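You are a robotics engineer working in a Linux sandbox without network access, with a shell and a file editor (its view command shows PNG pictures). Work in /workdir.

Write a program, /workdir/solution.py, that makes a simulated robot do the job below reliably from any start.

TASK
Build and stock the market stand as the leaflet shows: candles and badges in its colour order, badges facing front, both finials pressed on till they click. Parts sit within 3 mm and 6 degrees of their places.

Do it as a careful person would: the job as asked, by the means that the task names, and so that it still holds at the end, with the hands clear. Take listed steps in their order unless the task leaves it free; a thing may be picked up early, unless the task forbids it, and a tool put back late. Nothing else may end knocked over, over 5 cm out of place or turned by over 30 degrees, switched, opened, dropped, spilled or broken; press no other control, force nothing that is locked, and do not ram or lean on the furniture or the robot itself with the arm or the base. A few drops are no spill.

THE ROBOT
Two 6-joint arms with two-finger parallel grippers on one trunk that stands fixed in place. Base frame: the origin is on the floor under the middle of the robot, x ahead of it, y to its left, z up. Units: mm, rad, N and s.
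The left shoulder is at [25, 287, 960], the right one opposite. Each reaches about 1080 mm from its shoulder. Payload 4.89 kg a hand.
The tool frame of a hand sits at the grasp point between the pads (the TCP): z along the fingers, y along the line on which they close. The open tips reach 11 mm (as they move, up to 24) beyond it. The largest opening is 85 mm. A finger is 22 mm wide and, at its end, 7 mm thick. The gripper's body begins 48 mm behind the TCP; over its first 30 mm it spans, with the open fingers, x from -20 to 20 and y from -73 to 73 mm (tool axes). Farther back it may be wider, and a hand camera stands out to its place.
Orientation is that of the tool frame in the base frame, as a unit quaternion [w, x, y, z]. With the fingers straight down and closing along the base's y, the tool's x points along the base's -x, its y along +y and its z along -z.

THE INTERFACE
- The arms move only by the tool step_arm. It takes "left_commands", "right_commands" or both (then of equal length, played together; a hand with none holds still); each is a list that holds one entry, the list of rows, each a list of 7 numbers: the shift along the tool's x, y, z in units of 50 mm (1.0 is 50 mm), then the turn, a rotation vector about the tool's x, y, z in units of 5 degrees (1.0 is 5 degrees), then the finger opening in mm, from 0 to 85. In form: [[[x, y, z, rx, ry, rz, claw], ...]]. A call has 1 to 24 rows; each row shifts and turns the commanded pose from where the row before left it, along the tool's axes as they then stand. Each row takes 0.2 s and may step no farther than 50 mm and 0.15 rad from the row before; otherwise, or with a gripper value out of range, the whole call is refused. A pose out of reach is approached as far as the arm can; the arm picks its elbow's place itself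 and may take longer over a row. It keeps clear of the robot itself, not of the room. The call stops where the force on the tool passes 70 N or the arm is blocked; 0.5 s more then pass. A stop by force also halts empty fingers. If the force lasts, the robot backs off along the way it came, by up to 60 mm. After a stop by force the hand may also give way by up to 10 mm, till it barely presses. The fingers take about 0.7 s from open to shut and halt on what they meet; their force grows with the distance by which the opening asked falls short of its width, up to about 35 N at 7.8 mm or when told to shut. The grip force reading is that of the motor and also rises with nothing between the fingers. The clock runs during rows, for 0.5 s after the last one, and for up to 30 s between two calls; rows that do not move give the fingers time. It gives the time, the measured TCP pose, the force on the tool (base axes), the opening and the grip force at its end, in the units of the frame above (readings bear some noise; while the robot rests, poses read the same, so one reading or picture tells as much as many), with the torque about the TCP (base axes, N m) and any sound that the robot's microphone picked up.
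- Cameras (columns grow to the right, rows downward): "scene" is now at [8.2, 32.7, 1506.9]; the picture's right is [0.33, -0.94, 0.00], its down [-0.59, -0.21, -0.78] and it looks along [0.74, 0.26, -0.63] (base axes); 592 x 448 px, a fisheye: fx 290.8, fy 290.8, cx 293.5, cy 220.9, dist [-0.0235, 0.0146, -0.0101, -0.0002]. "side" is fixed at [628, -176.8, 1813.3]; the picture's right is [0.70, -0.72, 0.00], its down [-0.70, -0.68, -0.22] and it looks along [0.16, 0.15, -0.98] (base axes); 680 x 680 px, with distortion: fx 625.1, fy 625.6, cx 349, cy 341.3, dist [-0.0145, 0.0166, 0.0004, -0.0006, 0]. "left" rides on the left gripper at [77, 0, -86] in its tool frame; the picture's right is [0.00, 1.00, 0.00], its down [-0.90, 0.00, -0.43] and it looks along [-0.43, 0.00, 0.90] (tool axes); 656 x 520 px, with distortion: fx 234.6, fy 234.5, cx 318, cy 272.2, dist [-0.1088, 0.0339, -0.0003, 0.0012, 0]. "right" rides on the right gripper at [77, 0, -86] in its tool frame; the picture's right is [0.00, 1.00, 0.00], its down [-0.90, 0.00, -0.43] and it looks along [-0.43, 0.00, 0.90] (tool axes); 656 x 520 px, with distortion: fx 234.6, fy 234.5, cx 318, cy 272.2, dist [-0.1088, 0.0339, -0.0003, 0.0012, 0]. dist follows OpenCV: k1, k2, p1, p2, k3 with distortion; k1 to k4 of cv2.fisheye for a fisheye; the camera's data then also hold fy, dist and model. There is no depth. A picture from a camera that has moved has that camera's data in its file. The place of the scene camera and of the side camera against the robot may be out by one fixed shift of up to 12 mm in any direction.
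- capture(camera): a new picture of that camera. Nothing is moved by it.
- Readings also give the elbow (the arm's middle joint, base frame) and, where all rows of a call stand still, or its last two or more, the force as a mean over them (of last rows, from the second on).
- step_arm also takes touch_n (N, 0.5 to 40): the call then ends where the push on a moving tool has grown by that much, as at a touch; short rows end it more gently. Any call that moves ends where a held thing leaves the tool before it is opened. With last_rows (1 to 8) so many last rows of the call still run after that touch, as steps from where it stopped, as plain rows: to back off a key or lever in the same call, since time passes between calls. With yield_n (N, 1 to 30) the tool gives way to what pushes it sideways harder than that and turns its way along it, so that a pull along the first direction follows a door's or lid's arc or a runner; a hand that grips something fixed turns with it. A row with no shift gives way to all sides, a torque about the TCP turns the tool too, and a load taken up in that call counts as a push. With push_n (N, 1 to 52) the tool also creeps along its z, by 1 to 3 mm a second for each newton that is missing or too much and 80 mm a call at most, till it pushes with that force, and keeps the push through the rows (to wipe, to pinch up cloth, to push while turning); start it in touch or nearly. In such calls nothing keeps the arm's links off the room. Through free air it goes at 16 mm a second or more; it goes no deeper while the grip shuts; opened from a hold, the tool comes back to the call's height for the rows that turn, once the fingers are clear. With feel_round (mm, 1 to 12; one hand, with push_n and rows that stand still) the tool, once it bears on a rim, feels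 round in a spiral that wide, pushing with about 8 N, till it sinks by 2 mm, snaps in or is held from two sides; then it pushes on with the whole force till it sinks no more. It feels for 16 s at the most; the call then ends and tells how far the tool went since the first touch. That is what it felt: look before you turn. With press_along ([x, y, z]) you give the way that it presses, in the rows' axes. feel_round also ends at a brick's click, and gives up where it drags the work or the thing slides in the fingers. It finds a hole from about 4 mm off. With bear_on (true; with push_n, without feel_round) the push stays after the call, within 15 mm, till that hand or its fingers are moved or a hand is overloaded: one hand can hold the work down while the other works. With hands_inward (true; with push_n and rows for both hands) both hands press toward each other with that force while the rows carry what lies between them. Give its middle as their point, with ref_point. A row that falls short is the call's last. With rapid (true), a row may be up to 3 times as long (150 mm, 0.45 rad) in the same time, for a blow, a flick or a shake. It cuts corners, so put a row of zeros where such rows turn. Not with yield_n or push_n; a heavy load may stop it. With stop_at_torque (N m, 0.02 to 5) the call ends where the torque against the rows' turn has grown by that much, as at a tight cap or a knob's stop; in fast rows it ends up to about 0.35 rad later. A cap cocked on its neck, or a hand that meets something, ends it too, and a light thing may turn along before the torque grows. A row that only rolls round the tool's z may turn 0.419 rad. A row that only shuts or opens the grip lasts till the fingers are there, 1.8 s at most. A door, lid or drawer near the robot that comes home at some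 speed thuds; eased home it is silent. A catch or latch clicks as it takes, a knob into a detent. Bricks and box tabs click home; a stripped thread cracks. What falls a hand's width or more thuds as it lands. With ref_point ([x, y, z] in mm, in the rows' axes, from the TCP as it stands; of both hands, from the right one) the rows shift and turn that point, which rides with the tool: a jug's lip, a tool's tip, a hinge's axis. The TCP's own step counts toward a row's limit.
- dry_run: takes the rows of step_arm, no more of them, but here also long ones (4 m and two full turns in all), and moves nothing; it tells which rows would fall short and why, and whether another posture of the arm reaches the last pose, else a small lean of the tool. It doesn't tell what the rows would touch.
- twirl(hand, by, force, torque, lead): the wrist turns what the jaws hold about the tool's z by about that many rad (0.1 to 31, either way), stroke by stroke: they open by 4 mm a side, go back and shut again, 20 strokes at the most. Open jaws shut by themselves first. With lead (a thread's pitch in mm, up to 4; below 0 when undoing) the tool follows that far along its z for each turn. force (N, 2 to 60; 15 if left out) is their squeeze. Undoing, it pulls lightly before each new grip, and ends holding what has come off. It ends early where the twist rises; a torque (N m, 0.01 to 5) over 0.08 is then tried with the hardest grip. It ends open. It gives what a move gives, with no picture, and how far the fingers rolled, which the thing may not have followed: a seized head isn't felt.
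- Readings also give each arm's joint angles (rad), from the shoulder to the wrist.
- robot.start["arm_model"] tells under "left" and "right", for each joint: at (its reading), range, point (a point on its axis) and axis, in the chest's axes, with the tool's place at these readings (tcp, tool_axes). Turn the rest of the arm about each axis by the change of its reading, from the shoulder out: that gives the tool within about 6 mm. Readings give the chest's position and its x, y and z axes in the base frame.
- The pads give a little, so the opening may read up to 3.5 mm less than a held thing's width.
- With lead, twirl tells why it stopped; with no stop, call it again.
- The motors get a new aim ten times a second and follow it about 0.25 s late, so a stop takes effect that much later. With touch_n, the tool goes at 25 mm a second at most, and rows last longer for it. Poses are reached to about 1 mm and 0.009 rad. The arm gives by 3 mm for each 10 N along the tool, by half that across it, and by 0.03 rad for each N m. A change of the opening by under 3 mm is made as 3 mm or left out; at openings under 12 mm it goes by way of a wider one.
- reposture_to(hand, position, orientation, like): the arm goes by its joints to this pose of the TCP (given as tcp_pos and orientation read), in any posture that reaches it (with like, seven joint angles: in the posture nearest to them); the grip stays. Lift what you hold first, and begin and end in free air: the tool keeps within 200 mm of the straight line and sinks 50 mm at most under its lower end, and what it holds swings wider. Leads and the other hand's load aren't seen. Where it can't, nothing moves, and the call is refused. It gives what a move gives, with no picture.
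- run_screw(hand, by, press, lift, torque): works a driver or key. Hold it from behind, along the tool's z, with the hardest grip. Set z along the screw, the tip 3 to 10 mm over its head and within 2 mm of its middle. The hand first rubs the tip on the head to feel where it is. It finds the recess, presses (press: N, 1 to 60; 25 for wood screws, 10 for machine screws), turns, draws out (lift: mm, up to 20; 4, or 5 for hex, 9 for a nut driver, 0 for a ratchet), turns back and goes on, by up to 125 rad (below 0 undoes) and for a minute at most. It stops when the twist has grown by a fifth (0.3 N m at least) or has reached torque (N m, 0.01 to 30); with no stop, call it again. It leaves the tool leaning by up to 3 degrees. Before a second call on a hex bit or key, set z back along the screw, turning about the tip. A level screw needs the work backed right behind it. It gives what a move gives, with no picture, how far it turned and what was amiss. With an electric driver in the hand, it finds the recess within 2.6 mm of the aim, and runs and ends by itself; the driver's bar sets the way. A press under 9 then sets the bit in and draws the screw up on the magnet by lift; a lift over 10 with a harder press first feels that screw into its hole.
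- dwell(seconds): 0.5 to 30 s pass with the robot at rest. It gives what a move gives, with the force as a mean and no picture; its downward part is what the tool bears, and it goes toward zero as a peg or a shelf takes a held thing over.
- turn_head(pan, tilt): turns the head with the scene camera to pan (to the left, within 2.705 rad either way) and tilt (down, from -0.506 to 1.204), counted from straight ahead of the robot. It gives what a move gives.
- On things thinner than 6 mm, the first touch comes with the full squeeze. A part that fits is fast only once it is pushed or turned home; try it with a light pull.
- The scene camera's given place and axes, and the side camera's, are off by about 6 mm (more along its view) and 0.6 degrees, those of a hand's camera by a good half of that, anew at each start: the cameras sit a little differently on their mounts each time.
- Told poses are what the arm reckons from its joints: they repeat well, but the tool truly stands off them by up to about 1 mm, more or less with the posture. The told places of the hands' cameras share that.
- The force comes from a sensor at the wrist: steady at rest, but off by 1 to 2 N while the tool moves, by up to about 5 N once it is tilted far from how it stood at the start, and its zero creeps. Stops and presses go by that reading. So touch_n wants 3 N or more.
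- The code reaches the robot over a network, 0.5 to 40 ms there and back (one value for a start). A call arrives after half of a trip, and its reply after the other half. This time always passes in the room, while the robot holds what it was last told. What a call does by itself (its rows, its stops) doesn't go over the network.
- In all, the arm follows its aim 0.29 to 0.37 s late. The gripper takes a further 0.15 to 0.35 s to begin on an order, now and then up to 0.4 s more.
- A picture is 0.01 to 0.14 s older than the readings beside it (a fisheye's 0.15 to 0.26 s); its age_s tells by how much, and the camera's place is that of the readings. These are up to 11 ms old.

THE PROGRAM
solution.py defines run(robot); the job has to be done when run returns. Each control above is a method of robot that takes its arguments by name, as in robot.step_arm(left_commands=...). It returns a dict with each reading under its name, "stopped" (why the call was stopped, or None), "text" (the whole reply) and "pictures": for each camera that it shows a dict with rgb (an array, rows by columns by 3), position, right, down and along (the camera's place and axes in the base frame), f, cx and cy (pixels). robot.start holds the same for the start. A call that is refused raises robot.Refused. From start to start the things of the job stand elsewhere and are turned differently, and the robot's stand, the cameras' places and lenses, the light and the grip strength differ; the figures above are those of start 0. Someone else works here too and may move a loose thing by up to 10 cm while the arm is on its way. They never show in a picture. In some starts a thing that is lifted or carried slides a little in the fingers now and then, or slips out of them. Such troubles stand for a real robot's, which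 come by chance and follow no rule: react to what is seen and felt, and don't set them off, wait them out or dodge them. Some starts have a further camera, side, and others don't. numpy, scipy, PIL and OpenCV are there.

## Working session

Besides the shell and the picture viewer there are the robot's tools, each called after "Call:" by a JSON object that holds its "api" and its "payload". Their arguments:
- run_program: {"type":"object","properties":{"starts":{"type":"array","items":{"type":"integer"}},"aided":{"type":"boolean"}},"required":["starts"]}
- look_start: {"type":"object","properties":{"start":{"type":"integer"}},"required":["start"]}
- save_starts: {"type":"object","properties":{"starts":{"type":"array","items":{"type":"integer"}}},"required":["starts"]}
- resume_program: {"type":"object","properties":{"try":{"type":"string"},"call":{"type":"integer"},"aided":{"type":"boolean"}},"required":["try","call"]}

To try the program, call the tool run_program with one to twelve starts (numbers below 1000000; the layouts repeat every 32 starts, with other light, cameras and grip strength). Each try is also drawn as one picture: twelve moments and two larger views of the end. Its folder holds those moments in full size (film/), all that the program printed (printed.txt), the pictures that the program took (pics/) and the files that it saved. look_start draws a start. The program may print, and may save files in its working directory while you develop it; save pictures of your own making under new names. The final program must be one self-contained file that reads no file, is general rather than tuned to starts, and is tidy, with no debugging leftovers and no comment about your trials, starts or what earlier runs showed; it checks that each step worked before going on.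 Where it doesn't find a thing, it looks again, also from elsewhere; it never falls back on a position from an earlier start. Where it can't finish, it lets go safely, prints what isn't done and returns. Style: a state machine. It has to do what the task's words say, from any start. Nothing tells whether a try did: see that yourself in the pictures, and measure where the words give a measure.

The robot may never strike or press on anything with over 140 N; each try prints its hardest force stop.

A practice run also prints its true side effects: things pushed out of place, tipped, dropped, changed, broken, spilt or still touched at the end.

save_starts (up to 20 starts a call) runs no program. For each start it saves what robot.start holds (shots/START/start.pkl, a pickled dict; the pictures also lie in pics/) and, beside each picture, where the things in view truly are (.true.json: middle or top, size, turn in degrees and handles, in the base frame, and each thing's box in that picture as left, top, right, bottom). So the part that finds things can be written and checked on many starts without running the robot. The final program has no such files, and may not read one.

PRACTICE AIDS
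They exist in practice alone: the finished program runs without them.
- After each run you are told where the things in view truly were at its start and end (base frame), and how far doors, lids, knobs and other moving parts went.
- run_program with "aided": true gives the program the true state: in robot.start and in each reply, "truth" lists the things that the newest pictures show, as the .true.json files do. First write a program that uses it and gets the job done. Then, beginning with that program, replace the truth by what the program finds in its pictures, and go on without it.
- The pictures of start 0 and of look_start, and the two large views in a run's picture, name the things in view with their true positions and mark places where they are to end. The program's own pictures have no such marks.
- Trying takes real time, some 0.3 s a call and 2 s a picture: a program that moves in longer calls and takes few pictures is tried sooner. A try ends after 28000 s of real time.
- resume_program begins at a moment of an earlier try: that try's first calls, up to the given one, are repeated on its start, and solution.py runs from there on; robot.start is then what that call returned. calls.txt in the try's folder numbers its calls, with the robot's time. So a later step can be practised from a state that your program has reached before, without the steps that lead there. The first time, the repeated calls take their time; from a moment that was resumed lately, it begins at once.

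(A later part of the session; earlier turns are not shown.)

Call:
{"api": "run_program", "payload": {"starts": [112,113,114,115,116,117,118,119,120,121,122,123]}}

```text
start 112: the program ran to its end; ended at 890 s after 606 calls; force stops 0; side effects: none; picture: runs/011_start112/film.png
truly, at the start (base frame, mm): stall stand base middle [822.0, 106.0, 750.0], turned 178.0 degrees; stepped side middle [950.0, -190.0, 794.0], turned -90.0 degrees; stepped side middle [950.0, -245.0, 794.0], turned -90.0 degrees; badge shelf middle [850.0, 440.0, 762.0], turned 0.0 degrees; candle shelf middle [793.0, 538.0, 762.0], turned -177.0 degrees; badge card middle [757.0, -126.0, 772.0], turned -90.0 degrees; badge card middle [757.0, -242.0, 772.0], turned -90.0 degrees; badge card middle [757.0, -68.0, 772.0], turned -90.0 degrees; badge card middle [757.0, -184.0, 772.0], turned -90.0 degrees; stall candle middle [825.0, -184.0, 786.0], turned -90.0 degrees; stall candle middle [825.0, -68.0, 786.0], turned -90.0 degrees; stall candle middle [825.0, -242.0, 786.0], turned -90.0 degrees; stall candle middle [825.0, -126.0, 786.0], turned -90.0 degrees; sign post middle [995.0, -65.0, 809.0], turned -90.0 degrees; sign post middle [995.0, -125.0, 809.0], turned -90.0 degrees; stall sign middle [850.0, 365.0, 774.0], turned 0.0 degrees
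truly, at the end (base frame, mm): stall stand base middle [716.0, 130.0, 750.0], turned -87.0 degrees; stepped side middle [722.0, 5.0, 798.0], turned -87.0 degrees; stepped side middle [710.0, 255.0, 798.0], turned -87.0 degrees; badge shelf middle [747.0, 132.0, 838.0], turned -87.0 degrees; candle shelf middle [686.0, 129.0, 802.0], turned 93.0 degrees; badge card middle [739.0, 198.0, 863.0], turned -87.0 degrees; badge card middle [742.0, 154.0, 863.0], turned -87.0 degrees; badge card middle [744.0, 110.0, 863.0], turned -87.0 degrees; badge card middle [746.0, 65.0, 863.0], turned -87.0 degrees; stall candle middle [682.0, 210.0, 802.0], turned -58.0 degrees; stall candle middle [684.0, 156.0, 802.0], turned -56.0 degrees; stall candle middle [686.0, 102.0, 802.0], turned -57.0 degrees; stall candle middle [689.0, 47.0, 802.0], turned -72.0 degrees; sign post middle [751.0, 32.0, 896.0], turned -72.0 degrees; sign post middle [742.0, 231.0, 896.0], turned -41.0 degrees; stall sign middle [747.0, 132.0, 932.0], turned -87.0 degrees
The leaflet shows the badges blue, orange, purple, green and the candles yellow, purple, green, red.
brown side: the side is not where it was
The stand is built and stocked.
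{'calls': 606, 't': 890.3, 'pics': 129} 1161 57

start 113: the program ran to its end; ended at 466 s after 348 calls; force stops 0; side effects: none; picture: runs/011_start113/film.png
truly, at the start (base frame, mm): stall stand base middle [772.0, -7.0, 750.0], turned -12.0 degrees; stepped side middle [900.0, -348.0, 794.0], turned -91.0 degrees; stepped side middle [899.0, -403.0, 794.0], turned -91.0 degrees; badge shelf middle [775.0, 255.0, 762.0], turned -24.0 degrees; candle shelf middle [812.0, 337.0, 762.0], turned -24.0 degrees; badge card middle [709.0, -279.0, 772.0], turned -91.0 degrees; badge card middle [706.0, -395.0, 772.0], turned -91.0 degrees; badge card middle [711.0, -221.0, 772.0], turned -91.0 degrees; badge card middle [708.0, -337.0, 772.0], turned -91.0 degrees; stall candle middle [776.0, -339.0, 786.0], turned -91.0 degrees; stall candle middle [779.0, -223.0, 786.0], turned -91.0 degrees; stall candle middle [774.0, -397.0, 786.0], turned -91.0 degrees; stall candle middle [777.0, -281.0, 786.0], turned -91.0 degrees; sign post middle [949.0, -224.0, 809.0], turned -91.0 degrees; sign post middle [947.0, -284.0, 809.0], turned -91.0 degrees; stall sign middle [744.0, 187.0, 774.0], turned -24.0 degrees
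truly, at the end (base frame, mm): stall stand base middle [772.0, -7.0, 750.0], turned -12.0 degrees; stepped side middle [650.0, 19.0, 798.0], turned -12.0 degrees; stepped side middle [895.0, -32.0, 798.0], turned -12.0 degrees; badge shelf middle [779.0, 23.0, 838.0], turned -12.0 degrees; candle shelf middle [767.0, -36.0, 802.0], turned -12.0 degrees; badge card middle [709.0, -279.0, 772.0], turned -91.0 degrees; badge card middle [706.0, -395.0, 772.0], turned -91.0 degrees; badge card middle [711.0, -221.0, 772.0], turned -91.0 degrees; badge card middle [708.0, -337.0, 772.0], turned -91.0 degrees; stall candle middle [776.0, -339.0, 786.0], turned -91.0 degrees; stall candle middle [779.0, -223.0, 786.0], turned -91.0 degrees; stall candle middle [774.0, -397.0, 786.0], turned -91.0 degrees; stall candle middle [777.0, -281.0, 786.0], turned -91.0 degrees; sign post middle [949.0, -224.0, 809.0], turned -91.0 degrees; sign post middle [947.0, -284.0, 809.0], turned -91.0 degrees; stall sign middle [744.0, 187.0, 774.0], turned -24.0 degrees
The leaflet shows the badges blue, orange, purple, green and the candles yellow, purple, green, red.
blue badge: the badge is not where it was
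blue badge: the part is not to be seen
blue badge: the badge is not where it was
blue badge: the part is not to be seen
blue badge: the part is not to be seen
blue badge: the part is not to be seen
Not done: blue badge, orange badge, purple badge, green badge, yellow candle, purple candle, green candle, red candle, amber post, amber post, cream sign, red finial, red finial
{'calls': 348, 't': 466.5, 'pics': 99} 555 44

start 114: the program ran to its end; ended at 744 s after 539 calls; force stops 0; side effects: none; picture: runs/011_start114/film.png
truly, at the start (base frame, mm): stall stand base middle [851.0, 19.0, 750.0], turned 141.0 degrees; stepped side middle [950.0, -340.0, 794.0], turned -90.0 degrees; stepped side middle [950.0, -395.0, 794.0], turned -90.0 degrees; badge shelf middle [850.0, 290.0, 762.0], turned 0.0 degrees; candle shelf middle [850.0, 380.0, 762.0], turned 0.0 degrees; badge card middle [757.0, -276.0, 772.0], turned -90.0 degrees; badge card middle [757.0, -392.0, 772.0], turned -90.0 degrees; badge card middle [757.0, -218.0, 772.0], turned -90.0 degrees; badge card middle [757.0, -334.0, 772.0], turned -90.0 degrees; stall candle middle [825.0, -334.0, 786.0], turned -90.0 degrees; stall candle middle [825.0, -218.0, 786.0], turned -90.0 degrees; stall candle middle [825.0, -392.0, 786.0], turned -90.0 degrees; stall candle middle [825.0, -276.0, 786.0], turned -90.0 degrees; sign post middle [995.0, -215.0, 809.0], turned -90.0 degrees; sign post middle [995.0, -275.0, 809.0], turned -90.0 degrees; stall sign middle [769.0, 222.0, 774.0], turned -173.0 degrees
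truly, at the end (base frame, mm): stall stand base middle [769.0, 0.0, 750.0], turned -100.0 degrees; stepped side middle [791.0, 123.0, 798.0], turned -100.0 degrees; stepped side middle [748.0, -123.0, 798.0], turned -100.0 degrees; badge shelf middle [799.0, -5.0, 838.0], turned -100.0 degrees; candle shelf middle [739.0, 5.0, 802.0], turned -100.0 degrees; badge card middle [806.0, 60.0, 863.0], turned -100.0 degrees; badge card middle [803.0, 16.0, 863.0], turned -100.0 degrees; badge card middle [791.0, -26.0, 863.0], turned -100.0 degrees; badge card middle [784.0, -69.0, 863.0], turned -100.0 degrees; stall candle middle [754.0, 85.0, 802.0], turned -74.0 degrees; stall candle middle [743.0, 31.0, 802.0], turned -76.0 degrees; stall candle middle [734.0, -22.0, 802.0], turned -55.0 degrees; stall candle middle [725.0, -75.0, 802.0], turned -70.0 degrees; sign post middle [781.0, -104.0, 896.0], turned -85.0 degrees; sign post middle [816.0, 93.0, 896.0], turned -67.0 degrees; stall sign middle [799.0, -5.0, 932.0], turned 80.0 degrees
The leaflet shows the badges blue, orange, purple, green and the candles yellow, purple, green, red.
The stand is built and stocked.
{'calls': 539, 't': 743.9, 'pics': 116} 998 49

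start 115: the program ran to its end; ended at 703 s after 514 calls; force stops 0; side effects: none; picture: runs/011_start115/film.png
truly, at the start (base frame, mm): stall stand base middle [781.0, -75.0, 750.0], turned -162.0 degrees; stepped side middle [900.0, -390.0, 794.0], turned -90.0 degrees; stepped side middle [900.0, -445.0, 794.0], turned -90.0 degrees; badge shelf middle [801.0, 201.0, 762.0], turned -7.0 degrees; candle shelf middle [813.0, 290.0, 762.0], turned -7.0 degrees; badge card middle [707.0, -326.0, 772.0], turned -90.0 degrees; badge card middle [707.0, -442.0, 772.0], turned -90.0 degrees; badge card middle [707.0, -268.0, 772.0], turned -90.0 degrees; badge card middle [707.0, -384.0, 772.0], turned -90.0 degrees; stall candle middle [775.0, -384.0, 786.0], turned -90.0 degrees; stall candle middle [775.0, -268.0, 786.0], turned -90.0 degrees; stall candle middle [775.0, -442.0, 786.0], turned -90.0 degrees; stall candle middle [775.0, -326.0, 786.0], turned -90.0 degrees; sign post middle [945.0, -265.0, 809.0], turned -90.0 degrees; sign post middle [945.0, -325.0, 809.0], turned -90.0 degrees; stall sign middle [792.0, 127.0, 774.0], turned -7.0 degrees
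truly, at the end (base frame, mm): stall stand base middle [742.0, -95.0, 750.0], turned -143.0 degrees; stepped side middle [842.0, -20.0, 798.0], turned -143.0 degrees; stepped side middle [643.0, -171.0, 798.0], turned -143.0 degrees; badge shelf middle [761.0, -120.0, 838.0], turned 37.0 degrees; candle shelf middle [724.0, -71.0, 802.0], turned 37.0 degrees; badge card middle [812.0, -78.0, 863.0], turned -143.0 degrees; badge card middle [775.0, -104.0, 863.0], turned -143.0 degrees; badge card middle [741.0, -131.0, 863.0], turned -143.0 degrees; badge card middle [705.0, -157.0, 863.0], turned -143.0 degrees; stall candle middle [789.0, -22.0, 802.0], turned -128.0 degrees; stall candle middle [745.0, -54.0, 802.0], turned -113.0 degrees; stall candle middle [702.0, -87.0, 802.0], turned -98.0 degrees; stall candle middle [658.0, -120.0, 802.0], turned -113.0 degrees; sign post middle [840.0, -59.0, 896.0], turned -53.0 degrees; sign post middle [681.0, -180.0, 896.0], turned -83.0 degrees; stall sign middle [761.0, -120.0, 932.0], turned 37.0 degrees
The leaflet shows the badges blue, orange, purple, green and the candles yellow, purple, green, red.
The stand is built and stocked.
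{'calls': 514, 't': 702.5, 'pics': 114} 951 47

start 116: the program ran to its end; ended at 302 s after 217 calls; force stops 0; side effects: none; picture: runs/011_start116/film.png
truly, at the start (base frame, mm): stall stand base middle [799.0, 25.0, 750.0], turned -30.0 degrees; stepped side middle [950.0, -290.0, 794.0], turned -90.0 degrees; stepped side middle [950.0, -345.0, 794.0], turned -90.0 degrees; badge shelf middle [898.0, 330.0, 762.0], turned 3.0 degrees; candle shelf middle [850.0, 430.0, 762.0], turned 0.0 degrees; badge card middle [757.0, -226.0, 772.0], turned -90.0 degrees; badge card middle [757.0, -342.0, 772.0], turned -90.0 degrees; badge card middle [757.0, -168.0, 772.0], turned -90.0 degrees; badge card middle [757.0, -284.0, 772.0], turned -90.0 degrees; stall candle middle [825.0, -284.0, 786.0], turned -90.0 degrees; stall candle middle [825.0, -168.0, 786.0], turned -90.0 degrees; stall candle middle [825.0, -342.0, 786.0], turned -90.0 degrees; stall candle middle [825.0, -226.0, 786.0], turned -90.0 degrees; sign post middle [995.0, -165.0, 809.0], turned -90.0 degrees; sign post middle [995.0, -225.0, 809.0], turned -90.0 degrees; stall sign middle [850.0, 265.0, 774.0], turned 0.0 degrees
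truly, at the end (base frame, mm): stall stand base middle [799.0, 25.0, 750.0], turned -30.0 degrees; stepped side middle [691.0, 87.0, 798.0], turned -29.0 degrees; stepped side middle [908.0, -36.0, 798.0], turned -29.0 degrees; badge shelf middle [815.0, 51.0, 838.0], turned -30.0 degrees; candle shelf middle [785.0, -1.0, 802.0], turned -29.0 degrees; badge card middle [757.0, -226.0, 772.0], turned -90.0 degrees; badge card middle [757.0, -342.0, 772.0], turned -90.0 degrees; badge card middle [757.0, -168.0, 772.0], turned -90.0 degrees; badge card middle [757.0, -284.0, 772.0], turned -90.0 degrees; stall candle middle [825.0, -284.0, 786.0], turned -90.0 degrees; stall candle middle [825.0, -168.0, 786.0], turned -90.0 degrees; stall candle middle [825.0, -342.0, 786.0], turned -90.0 degrees; stall candle middle [825.0, -226.0, 786.0], turned -90.0 degrees; sign post middle [995.0, -165.0, 809.0], turned -90.0 degrees; sign post middle [995.0, -225.0, 809.0], turned -90.0 degrees; stall sign middle [850.0, 265.0, 774.0], turned 0.0 degrees
The leaflet shows the badges blue, orange, purple, green and the candles yellow, purple, green, red.
blue badge: the badge is not where it was
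blue badge: the part is not to be seen
blue badge: no grip reaches both the part and its place
blue badge: no grip reaches both the part and its place
blue badge: no grip reaches both the part and its place
blue badge: no grip reaches both the part and its place
Not done: blue badge, orange badge, purple badge, green badge, yellow candle, purple candle, green candle, red candle, amber post, amber post, cream sign, red finial, red finial
{'calls': 217, 't': 302.0, 'pics': 58} 414 31

start 117: the program ran to its end; ended at 432 s after 304 calls; force stops 0; side effects: none; picture: runs/011_start117/film.png
truly, at the start (base frame, mm): stall stand base middle [770.0, 77.0, 750.0], turned -19.0 degrees; stepped side middle [914.0, -291.0, 794.0], turned -89.0 degrees; stepped side middle [914.0, -346.0, 794.0], turned -89.0 degrees; badge shelf middle [800.0, 340.0, 762.0], turned 0.0 degrees; candle shelf middle [740.0, 435.0, 761.0], turned -6.0 degrees; badge card middle [720.0, -230.0, 772.0], turned -89.0 degrees; badge card middle [722.0, -346.0, 772.0], turned -89.0 degrees; badge card middle [719.0, -172.0, 772.0], turned -89.0 degrees; badge card middle [721.0, -288.0, 772.0], turned -89.0 degrees; stall candle middle [788.0, -287.0, 786.0], turned -89.0 degrees; stall candle middle [787.0, -171.0, 786.0], turned -89.0 degrees; stall candle middle [789.0, -345.0, 786.0], turned -89.0 degrees; stall candle middle [788.0, -229.0, 786.0], turned -89.0 degrees; sign post middle [957.0, -166.0, 809.0], turned -89.0 degrees; sign post middle [958.0, -226.0, 809.0], turned -89.0 degrees; stall sign middle [800.0, 265.0, 774.0], turned 0.0 degrees
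truly, at the end (base frame, mm): stall stand base middle [751.0, -21.0, 750.0], turned -8.0 degrees; stepped side middle [628.0, -2.0, 798.0], turned -8.0 degrees; stepped side middle [875.0, -39.0, 798.0], turned -8.0 degrees; badge shelf middle [800.0, 340.0, 762.0], turned 0.0 degrees; candle shelf middle [739.0, 436.0, 761.0], turned -7.0 degrees; badge card middle [720.0, -230.0, 772.0], turned -89.0 degrees; badge card middle [722.0, -346.0, 772.0], turned -89.0 degrees; badge card middle [719.0, -172.0, 772.0], turned -89.0 degrees; badge card middle [721.0, -288.0, 772.0], turned -89.0 degrees; stall candle middle [788.0, -287.0, 786.0], turned -89.0 degrees; stall candle middle [787.0, -171.0, 786.0], turned -89.0 degrees; stall candle middle [789.0, -345.0, 786.0], turned -89.0 degrees; stall candle middle [788.0, -229.0, 786.0], turned -89.0 degrees; sign post middle [957.0, -166.0, 809.0], turned -89.0 degrees; sign post middle [958.0, -226.0, 809.0], turned -89.0 degrees; stall sign middle [800.0, 265.0, 774.0], turned 0.0 degrees
The leaflet shows the badges blue, orange, purple, green and the candles yellow, purple, green, red.
pink candle shelf: the part slipped out of the fingers
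pink candle shelf: the part is not to be seen
pink candle shelf: the part is not to be seen
pink candle shelf: the part is not to be seen
pink candle shelf: the part is not to be seen
pink candle shelf: the part is not to be seen
Not done: pink candle shelf, teal badge shelf, blue badge, orange badge, purple badge, green badge, yellow candle, purple candle, green candle, red candle, amber post, amber post, cream sign, red finial, red finial
{'calls': 304, 't': 431.9, 'pics': 83} 531 51

start 118: the program ran to its end; ended at 922 s after 670 calls; force stops 0; side effects: none; picture: runs/011_start118/film.png
truly, at the start (base frame, mm): stall stand base middle [754.0, 39.0, 750.0], turned 2.0 degrees; stepped side middle [880.0, -298.0, 794.0], turned -91.0 degrees; stepped side middle [878.0, -353.0, 794.0], turned -91.0 degrees; badge shelf middle [802.0, 329.0, 762.0], turned -1.0 degrees; candle shelf middle [804.0, 419.0, 762.0], turned -1.0 degrees; badge card middle [688.0, -230.0, 772.0], turned -91.0 degrees; badge card middle [686.0, -346.0, 772.0], turned -91.0 degrees; badge card middle [690.0, -172.0, 772.0], turned -91.0 degrees; badge card middle [687.0, -288.0, 772.0], turned -91.0 degrees; stall candle middle [755.0, -289.0, 786.0], turned -91.0 degrees; stall candle middle [757.0, -173.0, 786.0], turned -91.0 degrees; stall candle middle [754.0, -347.0, 786.0], turned -91.0 degrees; stall candle middle [756.0, -231.0, 786.0], turned -91.0 degrees; sign post middle [927.0, -174.0, 809.0], turned -91.0 degrees; sign post middle [926.0, -234.0, 809.0], turned -91.0 degrees; stall sign middle [800.0, 254.0, 774.0], turned -1.0 degrees
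truly, at the end (base frame, mm): stall stand base middle [754.0, 39.0, 750.0], turned 2.0 degrees; stepped side middle [629.0, 34.0, 798.0], turned 3.0 degrees; stepped side middle [879.0, 45.0, 798.0], turned 3.0 degrees; badge shelf middle [752.0, 69.0, 838.0], turned 2.0 degrees; candle shelf middle [756.0, 9.0, 802.0], turned 2.0 degrees; badge card middle [687.0, 62.0, 863.0], turned 2.0 degrees; badge card middle [730.0, 64.0, 863.0], turned 2.0 degrees; badge card middle [775.0, 66.0, 863.0], turned 2.0 degrees; badge card middle [818.0, 69.0, 863.0], turned 2.0 degrees; stall candle middle [675.0, 5.0, 802.0], turned -28.0 degrees; stall candle middle [729.0, 7.0, 802.0], turned 3.0 degrees; stall candle middle [783.0, 10.0, 802.0], turned 2.0 degrees; stall candle middle [836.0, 12.0, 802.0], turned -13.0 degrees; sign post middle [852.0, 73.0, 896.0], turned -76.0 degrees; sign post middle [653.0, 65.0, 896.0], turned -131.0 degrees; stall sign middle [753.0, 68.0, 932.0], turned 2.0 degrees
The leaflet shows the badges blue, orange, purple, green and the candles yellow, purple, green, red.
cream sign: the part does not go in
The stand is built and stocked.
{'calls': 670, 't': 921.9, 'pics': 129} 1325 56

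start 119: the program ran to its end; ended at 876 s after 630 calls; force stops 0; side effects: none; picture: runs/011_start119/film.png
truly, at the start (base frame, mm): stall stand base middle [792.0, -112.0, 750.0], turned 9.0 degrees; stepped side middle [896.0, -403.0, 794.0], turned -92.0 degrees; stepped side middle [894.0, -458.0, 794.0], turned -92.0 degrees; badge shelf middle [736.0, 226.0, 761.0], turned -5.0 degrees; candle shelf middle [800.0, 330.0, 762.0], turned 0.0 degrees; badge card middle [706.0, -333.0, 772.0], turned -92.0 degrees; badge card middle [702.0, -449.0, 772.0], turned -92.0 degrees; badge card middle [707.0, -275.0, 772.0], turned -92.0 degrees; badge card middle [704.0, -391.0, 772.0], turned -92.0 degrees; stall candle middle [771.0, -393.0, 786.0], turned -92.0 degrees; stall candle middle [775.0, -277.0, 786.0], turned -92.0 degrees; stall candle middle [770.0, -451.0, 786.0], turned -92.0 degrees; stall candle middle [773.0, -335.0, 786.0], turned -92.0 degrees; sign post middle [945.0, -280.0, 809.0], turned -92.0 degrees; sign post middle [943.0, -340.0, 809.0], turned -92.0 degrees; stall sign middle [800.0, 165.0, 774.0], turned 0.0 degrees
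truly, at the end (base frame, mm): stall stand base middle [792.0, -112.0, 750.0], turned 9.0 degrees; stepped side middle [668.0, -131.0, 798.0], turned 9.0 degrees; stepped side middle [915.0, -92.0, 798.0], turned 9.0 degrees; badge shelf middle [787.0, -82.0, 838.0], turned 9.0 degrees; candle shelf middle [797.0, -141.0, 802.0], turned 9.0 degrees; badge card middle [723.0, -96.0, 863.0], turned 9.0 degrees; badge card middle [766.0, -89.0, 863.0], turned 9.0 degrees; badge card middle [809.0, -82.0, 863.0], turned 9.0 degrees; badge card middle [853.0, -75.0, 863.0], turned 9.0 degrees; stall candle middle [716.0, -154.0, 802.0], turned -21.0 degrees; stall candle middle [771.0, -146.0, 802.0], turned 9.0 degrees; stall candle middle [823.0, -138.0, 802.0], turned 24.0 degrees; stall candle middle [876.0, -129.0, 802.0], turned -6.0 degrees; sign post middle [886.0, -66.0, 896.0], turned -68.0 degrees; sign post middle [688.0, -98.0, 896.0], turned -91.0 degrees; stall sign middle [787.0, -82.0, 932.0], turned 9.0 degrees
The leaflet shows the badges blue, orange, purple, green and the candles yellow, purple, green, red.
red finial: the finial is not where it was
Not done: no click was heard from 1 finial(s).
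{'calls': 630, 't': 875.8, 'pics': 134} 1257 64

start 120: the program ran to its end; ended at 341 s after 224 calls; force stops 0; side effects: none; picture: runs/011_start120/film.png
truly, at the start (base frame, mm): stall stand base middle [752.0, 62.0, 750.0], turned 167.0 degrees; stepped side middle [900.0, -240.0, 794.0], turned -90.0 degrees; stepped side middle [900.0, -295.0, 794.0], turned -90.0 degrees; badge shelf middle [780.0, 358.0, 762.0], turned -18.0 degrees; candle shelf middle [807.0, 444.0, 762.0], turned -18.0 degrees; badge card middle [707.0, -176.0, 772.0], turned -90.0 degrees; badge card middle [707.0, -292.0, 772.0], turned -90.0 degrees; badge card middle [707.0, -118.0, 772.0], turned -90.0 degrees; badge card middle [707.0, -234.0, 772.0], turned -90.0 degrees; stall candle middle [775.0, -234.0, 786.0], turned -90.0 degrees; stall candle middle [775.0, -118.0, 786.0], turned -90.0 degrees; stall candle middle [775.0, -292.0, 786.0], turned -90.0 degrees; stall candle middle [775.0, -176.0, 786.0], turned -90.0 degrees; sign post middle [945.0, -115.0, 809.0], turned -90.0 degrees; sign post middle [945.0, -175.0, 809.0], turned -90.0 degrees; stall sign middle [757.0, 287.0, 774.0], turned -18.0 degrees
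truly, at the end (base frame, mm): stall stand base middle [732.0, 80.0, 750.0], turned -94.0 degrees; stepped side middle [725.0, -45.0, 798.0], turned -94.0 degrees; stepped side middle [741.0, 204.0, 798.0], turned -94.0 degrees; badge shelf middle [763.0, 77.0, 838.0], turned -94.0 degrees; candle shelf middle [703.0, 81.0, 802.0], turned -94.0 degrees; badge card middle [710.0, -182.0, 772.0], turned -89.0 degrees; badge card middle [711.0, -298.0, 772.0], turned -89.0 degrees; badge card middle [710.0, -124.0, 772.0], turned -90.0 degrees; badge card middle [710.0, -240.0, 772.0], turned -89.0 degrees; stall candle middle [778.0, -240.0, 786.0], turned -89.0 degrees; stall candle middle [777.0, -124.0, 786.0], turned -89.0 degrees; stall candle middle [779.0, -298.0, 786.0], turned -89.0 degrees; stall candle middle [778.0, -182.0, 786.0], turned -89.0 degrees; sign post middle [947.0, -119.0, 809.0], turned -89.0 degrees; sign post middle [948.0, -179.0, 809.0], turned -89.0 degrees; stall sign middle [757.0, 287.0, 774.0], turned -18.0 degrees
The leaflet shows the badges blue, orange, purple, green and the candles yellow, purple, green, red.
blue badge: the badge is not where it was
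blue badge: the badge is not where it was
blue badge: no grip reaches both the part and its place
blue badge: no grip reaches both the part and its place
blue badge: no grip reaches both the part and its place
blue badge: no grip reaches both the part and its place
Not done: blue badge, orange badge, purple badge, green badge, yellow candle, purple candle, green candle, red candle, amber post, amber post, cream sign, red finial, red finial
{'calls': 224, 't': 340.6, 'pics': 58} 468 34

start 121: the program ran to its end; ended at 973 s after 685 calls; force stops 0; side effects: none; picture: runs/011_start121/film.png
truly, at the start (base frame, mm): stall stand base middle [739.0, 122.0, 750.0], turned 142.0 degrees; stepped side middle [900.0, -240.0, 794.0], turned -90.0 degrees; stepped side middle [900.0, -295.0, 794.0], turned -90.0 degrees; badge shelf middle [800.0, 390.0, 762.0], turned 0.0 degrees; candle shelf middle [800.0, 480.0, 762.0], turned 0.0 degrees; badge card middle [707.0, -176.0, 772.0], turned -90.0 degrees; badge card middle [707.0, -292.0, 772.0], turned -90.0 degrees; badge card middle [707.0, -118.0, 772.0], turned -90.0 degrees; badge card middle [707.0, -234.0, 772.0], turned -90.0 degrees; stall candle middle [775.0, -234.0, 786.0], turned -90.0 degrees; stall candle middle [775.0, -118.0, 786.0], turned -90.0 degrees; stall candle middle [775.0, -292.0, 786.0], turned -90.0 degrees; stall candle middle [775.0, -176.0, 786.0], turned -90.0 degrees; sign post middle [945.0, -115.0, 809.0], turned -90.0 degrees; sign post middle [945.0, -175.0, 809.0], turned -90.0 degrees; stall sign middle [800.0, 315.0, 774.0], turned 0.0 degrees
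truly, at the end (base frame, mm): stall stand base middle [734.0, 84.0, 750.0], turned -98.0 degrees; stepped side middle [716.0, -40.0, 798.0], turned -99.0 degrees; stepped side middle [753.0, 207.0, 798.0], turned -98.0 degrees; badge shelf middle [764.0, 79.0, 838.0], turned -98.0 degrees; candle shelf middle [704.0, 88.0, 802.0], turned -99.0 degrees; badge card middle [770.0, 144.0, 863.0], turned -98.0 degrees; badge card middle [763.0, 101.0, 863.0], turned -98.0 degrees; badge card middle [757.0, 57.0, 863.0], turned -98.0 degrees; badge card middle [750.0, 14.0, 863.0], turned -98.0 degrees; stall candle middle [716.0, 168.0, 802.0], turned -68.0 degrees; stall candle middle [708.0, 115.0, 802.0], turned -129.0 degrees; stall candle middle [700.0, 61.0, 802.0], turned -84.0 degrees; stall candle middle [692.0, 8.0, 802.0], turned -99.0 degrees; sign post middle [749.0, -20.0, 896.0], turned -51.0 degrees; sign post middle [779.0, 178.0, 896.0], turned -64.0 degrees; stall sign middle [764.0, 79.0, 932.0], turned -98.0 degrees
The leaflet shows the badges blue, orange, purple, green and the candles yellow, purple, green, red.
cream sign: the part does not go in
red finial: the finial is not where it was
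The stand is built and stocked.
{'calls': 685, 't': 972.6, 'pics': 139} 1383 60

start 122: the program ran to its end; ended at 316 s after 217 calls; force stops 0; side effects: none; picture: runs/011_start122/film.png
truly, at the start (base frame, mm): stall stand base middle [891.0, 50.0, 750.0], turned -172.0 degrees; stepped side middle [984.0, -299.0, 794.0], turned -91.0 degrees; stepped side middle [982.0, -354.0, 794.0], turned -91.0 degrees; badge shelf middle [905.0, 337.0, 762.0], turned 3.0 degrees; candle shelf middle [900.0, 427.0, 762.0], turned 3.0 degrees; badge card middle [793.0, -231.0, 772.0], turned -91.0 degrees; badge card middle [790.0, -346.0, 772.0], turned -91.0 degrees; badge card middle [794.0, -173.0, 772.0], turned -91.0 degrees; badge card middle [791.0, -288.0, 772.0], turned -91.0 degrees; stall candle middle [859.0, -290.0, 786.0], turned -91.0 degrees; stall candle middle [862.0, -174.0, 786.0], turned -91.0 degrees; stall candle middle [858.0, -348.0, 786.0], turned -91.0 degrees; stall candle middle [860.0, -232.0, 786.0], turned -91.0 degrees; sign post middle [1032.0, -175.0, 809.0], turned -91.0 degrees; sign post middle [1030.0, -235.0, 809.0], turned -91.0 degrees; stall sign middle [859.0, 233.0, 772.0], turned -174.0 degrees
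truly, at the end (base frame, mm): stall stand base middle [794.0, 33.0, 750.0], turned -86.0 degrees; stepped side middle [787.0, 158.0, 798.0], turned -86.0 degrees; stepped side middle [803.0, -92.0, 798.0], turned -86.0 degrees; badge shelf middle [826.0, 35.0, 838.0], turned -86.0 degrees; candle shelf middle [766.0, 31.0, 802.0], turned -86.0 degrees; badge card middle [793.0, -231.0, 772.0], turned -91.0 degrees; badge card middle [790.0, -346.0, 772.0], turned -91.0 degrees; badge card middle [794.0, -173.0, 772.0], turned -91.0 degrees; badge card middle [791.0, -288.0, 772.0], turned -91.0 degrees; stall candle middle [859.0, -290.0, 786.0], turned -91.0 degrees; stall candle middle [862.0, -174.0, 786.0], turned -91.0 degrees; stall candle middle [858.0, -348.0, 786.0], turned -91.0 degrees; stall candle middle [860.0, -232.0, 786.0], turned -91.0 degrees; sign post middle [1032.0, -175.0, 809.0], turned -91.0 degrees; sign post middle [1030.0, -235.0, 809.0], turned -91.0 degrees; stall sign middle [859.0, 233.0, 772.0], turned -174.0 degrees
The leaflet shows the badges blue, orange, purple, green and the candles yellow, purple, green, red.
at the start: the base is not where it was
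blue badge: the badge is not where it was
blue badge: no grip reaches both the part and its place
blue badge: no grip reaches both the part and its place
blue badge: no grip reaches both the part and its place
blue badge: no grip reaches both the part and its place
blue badge: no grip reaches both the part and its place
Not done: blue badge, orange badge, purple badge, green badge, yellow candle, purple candle, green candle, red candle, amber post, amber post, cream sign, red finial, red finial
{'calls': 217, 't': 315.5, 'pics': 55} 407 31

start 123: the program ran to its end; ended at 819 s after 564 calls; force stops 0; side effects: none; picture: runs/011_start123/film.png
truly, at the start (base frame, mm): stall stand base middle [800.0, 54.0, 750.0], turned 172.0 degrees; stepped side middle [908.0, -243.0, 794.0], turned -90.0 degrees; stepped side middle [908.0, -298.0, 794.0], turned -90.0 degrees; badge shelf middle [756.0, 353.0, 762.0], turned 20.0 degrees; candle shelf middle [825.0, 459.0, 762.0], turned -164.0 degrees; badge card middle [715.0, -179.0, 772.0], turned -90.0 degrees; badge card middle [715.0, -295.0, 772.0], turned -90.0 degrees; badge card middle [715.0, -121.0, 772.0], turned -90.0 degrees; badge card middle [715.0, -237.0, 772.0], turned -90.0 degrees; stall candle middle [783.0, -237.0, 786.0], turned -90.0 degrees; stall candle middle [783.0, -121.0, 786.0], turned -90.0 degrees; stall candle middle [783.0, -295.0, 786.0], turned -90.0 degrees; stall candle middle [783.0, -179.0, 786.0], turned -90.0 degrees; sign post middle [953.0, -118.0, 809.0], turned -90.0 degrees; sign post middle [953.0, -178.0, 809.0], turned -90.0 degrees; stall sign middle [781.0, 282.0, 774.0], turned 20.0 degrees
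truly, at the end (base frame, mm): stall stand base middle [739.0, 73.0, 750.0], turned 143.0 degrees; stepped side middle [639.0, 149.0, 798.0], turned 143.0 degrees; stepped side middle [837.0, -4.0, 798.0], turned 142.0 degrees; badge shelf middle [720.0, 49.0, 838.0], turned -38.0 degrees; candle shelf middle [756.0, 96.0, 802.0], turned 142.0 degrees; badge card middle [774.0, 12.0, 863.0], turned 142.0 degrees; badge card middle [739.0, 39.0, 863.0], turned 142.0 degrees; badge card middle [704.0, 66.0, 863.0], turned 142.0 degrees; badge card middle [669.0, 92.0, 863.0], turned 142.0 degrees; stall candle middle [820.0, 47.0, 802.0], turned -52.0 degrees; stall candle middle [778.0, 79.0, 802.0], turned -37.0 degrees; stall candle middle [735.0, 112.0, 802.0], turned -38.0 degrees; stall candle middle [692.0, 144.0, 802.0], turned -53.0 degrees; sign post middle [640.0, 110.0, 896.0], turned -83.0 degrees; sign post middle [798.0, -12.0, 896.0], turned -142.0 degrees; stall sign middle [720.0, 49.0, 932.0], turned -38.0 degrees
The leaflet shows the badges blue, orange, purple, green and the candles yellow, purple, green, red.
The stand is built and stocked.
{'calls': 564, 't': 819.3, 'pics': 120} 1086 50
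```

```bash
cd /workdir && cat dev/lg.sh dev/stat.py; for s in 113 116 120 122; do echo == $s; grep -n -A8 '== blue badge' runs/011_start$s/log.txt | head -24 | cut -c1-220; done
```

```text
#!/bin/bash
# lg.sh RUN FROM TO : compact log by call number
awk -v a=${2:-0} -v b=${3:-99999} '/^\[/{n=substr($1,2)+0} !/^\. /{ if(n>=a&&n<=b) print}' /workdir/runs/$1/log.txt | sed 's/ p[0-9]*\]/]/; s/  */ /g; s/\[ /[/g; s/ \]/]/g; s/-0\. /0 /g; s/\. / /g; s/\.\]/]/g; s/-0\]/0]/g; s/; the commanded pose.*//' | cut -c1-190
import re,sys,glob,numpy as np
for run in sys.argv[1:]:
  for f in sorted(glob.glob(f'/workdir/runs/{run}/log.txt')):
    print('##',f.split('/')[-2]); line='';n=0
    for l in open(f):
        l=re.sub(r'^(\. )?\[(\d+) \S+ \S+\] ',r'\2 ',l.strip()); c,_,l=l.partition(' ')
        num=lambda s:[float(x) for x in re.findall(r'-?\d+\.?\d*',s)]
        if l.startswith('=='):
            if line and flag: print(line[:260])
            line=c+' '+' '.join(l.split()[1:4])[:20]+':';n=0;flag=False
        elif l.startswith('sight part') and line:
            v=num(l); 
            if np.abs(v[:3]).max()>1.9 or np.abs(v[3:6]).max()>2.4: line+=f" S[{v[0]:.0f} {v[1]:.0f} {v[2]:.0f} r{v[3]:.0f} {v[4]:.0f} {v[5]:.0f}]{v[6]:.0f}/{v[7]:.0f}";flag=True
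            else: line+=' s'
        elif l.startswith('sink') and line: v=num(l); line+=f" {v[3]:.0f}"; n+=1; flag|=n>2
        elif l.startswith('TROUBLE') and line: line+=' T!';flag=True
    if line and flag: print(line[:260])
== 113
113:[145 204s p34] == blue badge right [0. 8. 0.] 0.7 base
114-. [145 204s p34] state approach
115-. [150 214s p35] spot [-0.1 -1.1  0.   0.9 -0.  -0. ] 0.75 (12, 72) 0.19
116-[150 214s p35] TROUBLE approach the badge is not where it was
117-. [150 214s p35] state recover
118-[153 219s p36] again base [773.8  -5.5 740. ] -11.8 [ 0.1  0.5  0.  -0.   0.  -0. ] 1 0.94
119-. [153 219s p36] state search
120-[155 221s p37] again tray [ 832.4 -311.5  740. ] -91.5 [ 1.1  1.1  0.  -0.  -0.  -0. ] 1 1.0
121-[162 231s p40] search [ 710.2 -279.   771.7] 0.28 (78, 110)
--
190:[231 318s p62] == blue badge right [0. 8. 0.] 1.0 base
191-. [231 318s p62] state approach
192-[234 324s p63] spot [-0.  -1.1  0.   0.1 -0.   0.2] 0.14 (10, 72) 0.06
193-[234 324s p63] TROUBLE approach the badge is not where it was
194-. [234 324s p63] state recover
195-[237 329s p64] again base [773.6  -5.4 740. ] -11.9 [-0.1  0.7  0.  -0.   0.  -0. ] 1 0.94
196-. [237 329s p64] state search
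197-[239 332s p65] again tray [ 832.1 -310.3  740. ] -91.5 [-0.3 -0.4  0.  -0.  -0.   0. ] 1 0.98
198-[246 341s p68] search [ 714.6 -278.8  769.9] 0.28 (59, 101)
== 116
113:[144 201s p34] == blue badge right [0. 8. 0.] 0.8 base
114-. [144 201s p34] state approach
115-. [150 212s p35] spot [ 0.7  0.2  0.  -0.   0.   0. ] 0.74 (0, 72) 0.0
116-[150 212s p35] TROUBLE approach the badge is not where it was
117-. [150 212s p35] state recover
118-[153 217s p36] again base [800.1  25.4 740. ] -29.6 [ 0.1 -0.4  0.  -0.   0.  -0.1] 1 0.93
119-. [153 217s p36] state search
120-[155 219s p37] again tray [ 880.1 -255.7  740. ] -90.0 [ 0.3 -0.3  0.  -0.  -0.  -0.1] 1 1.0
121-[162 228s p40] search [ 757.2 -226.6  771.8] 0.28 (113, 138)
== 120
125:[160 237s p37] == blue badge left [0. 8. 0.] 0.7 base
126-. [160 237s p37] state approach
127-. [163 240s p38] spot [-0.6 -0.4 -0.   0.3 -0.2  0. ] 0.77 (13, 72) 0.27
128-[163 240s p38] TROUBLE approach the badge is not where it was
129-. [163 240s p38] state recover
130-[166 245s p39] again base [732.9  79.6 740. ] -93.7 [-0.3  0.2  0.  -0.   0.   0.1] 1 0.88
131-. [166 245s p39] state search
132-[172 254s p40] again tray [ 833.6 -209.7  740. ] -89.3 [ 0.2  0.6  0.   0.  -0.  -0. ] 1 1.0
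133-[180 264s p43] search [ 709.8 -182.   771.8] 0.33 (106, 124)
--
160:[187 276s p46] == blue badge left [180.   9.   0.] 0.7 base
161-. [187 276s p46] state approach
162-[192 289s p47] spot [0. 0. 0. 0. 0. 0.] 0.0 (0, 57) 0.0
163-[192 289s p47] TROUBLE approach the badge is not where it was
164-. [192 289s p47] state recover
165-[195 294s p48] again base [732.8  79.7 740. ] -93.7 [-0.1 -0.1 -0.  -0.   0.   0. ] 1 0.9
166-. [195 294s p48] state search
167-[200 301s p49] again tray [ 833.5 -209.6  740. ] -89.3 [-0.1 -0.1 -0.   0.  -0.  -0. ] 1 1.0
168-[207 311s p52] search [ 714.  -181.9  772.8] 0.46 (76, 94)
== 122
134:[181 256s p42] == blue badge right [180.  16.   0.] 2.0 base
135-. [181 256s p42] state approach
136-. [186 266s p43] spot [-0.3  0.1  0.   1.5  0.  -0.2] 0.82 (19, 72) 0.27
137-[186 266s p43] TROUBLE approach the badge is not where it was
138-. [186 266s p43] state recover
139-[189 270s p44] again base [795.5  33.7 740. ] -86.3 [ 0.3  0.4  0.  -0.   0.   0.1] 1 0.99
140-. [189 270s p44] state search
141-[191 273s p45] again tray [ 914.9 -262.4  740. ] -91.4 [ 0.2  0.1  0.  -0.  -0.  -0. ] 1 0.99
142-[198 282s p48] search [ 792.5 -230.5  771.9] 0.37 (107, 125)
```

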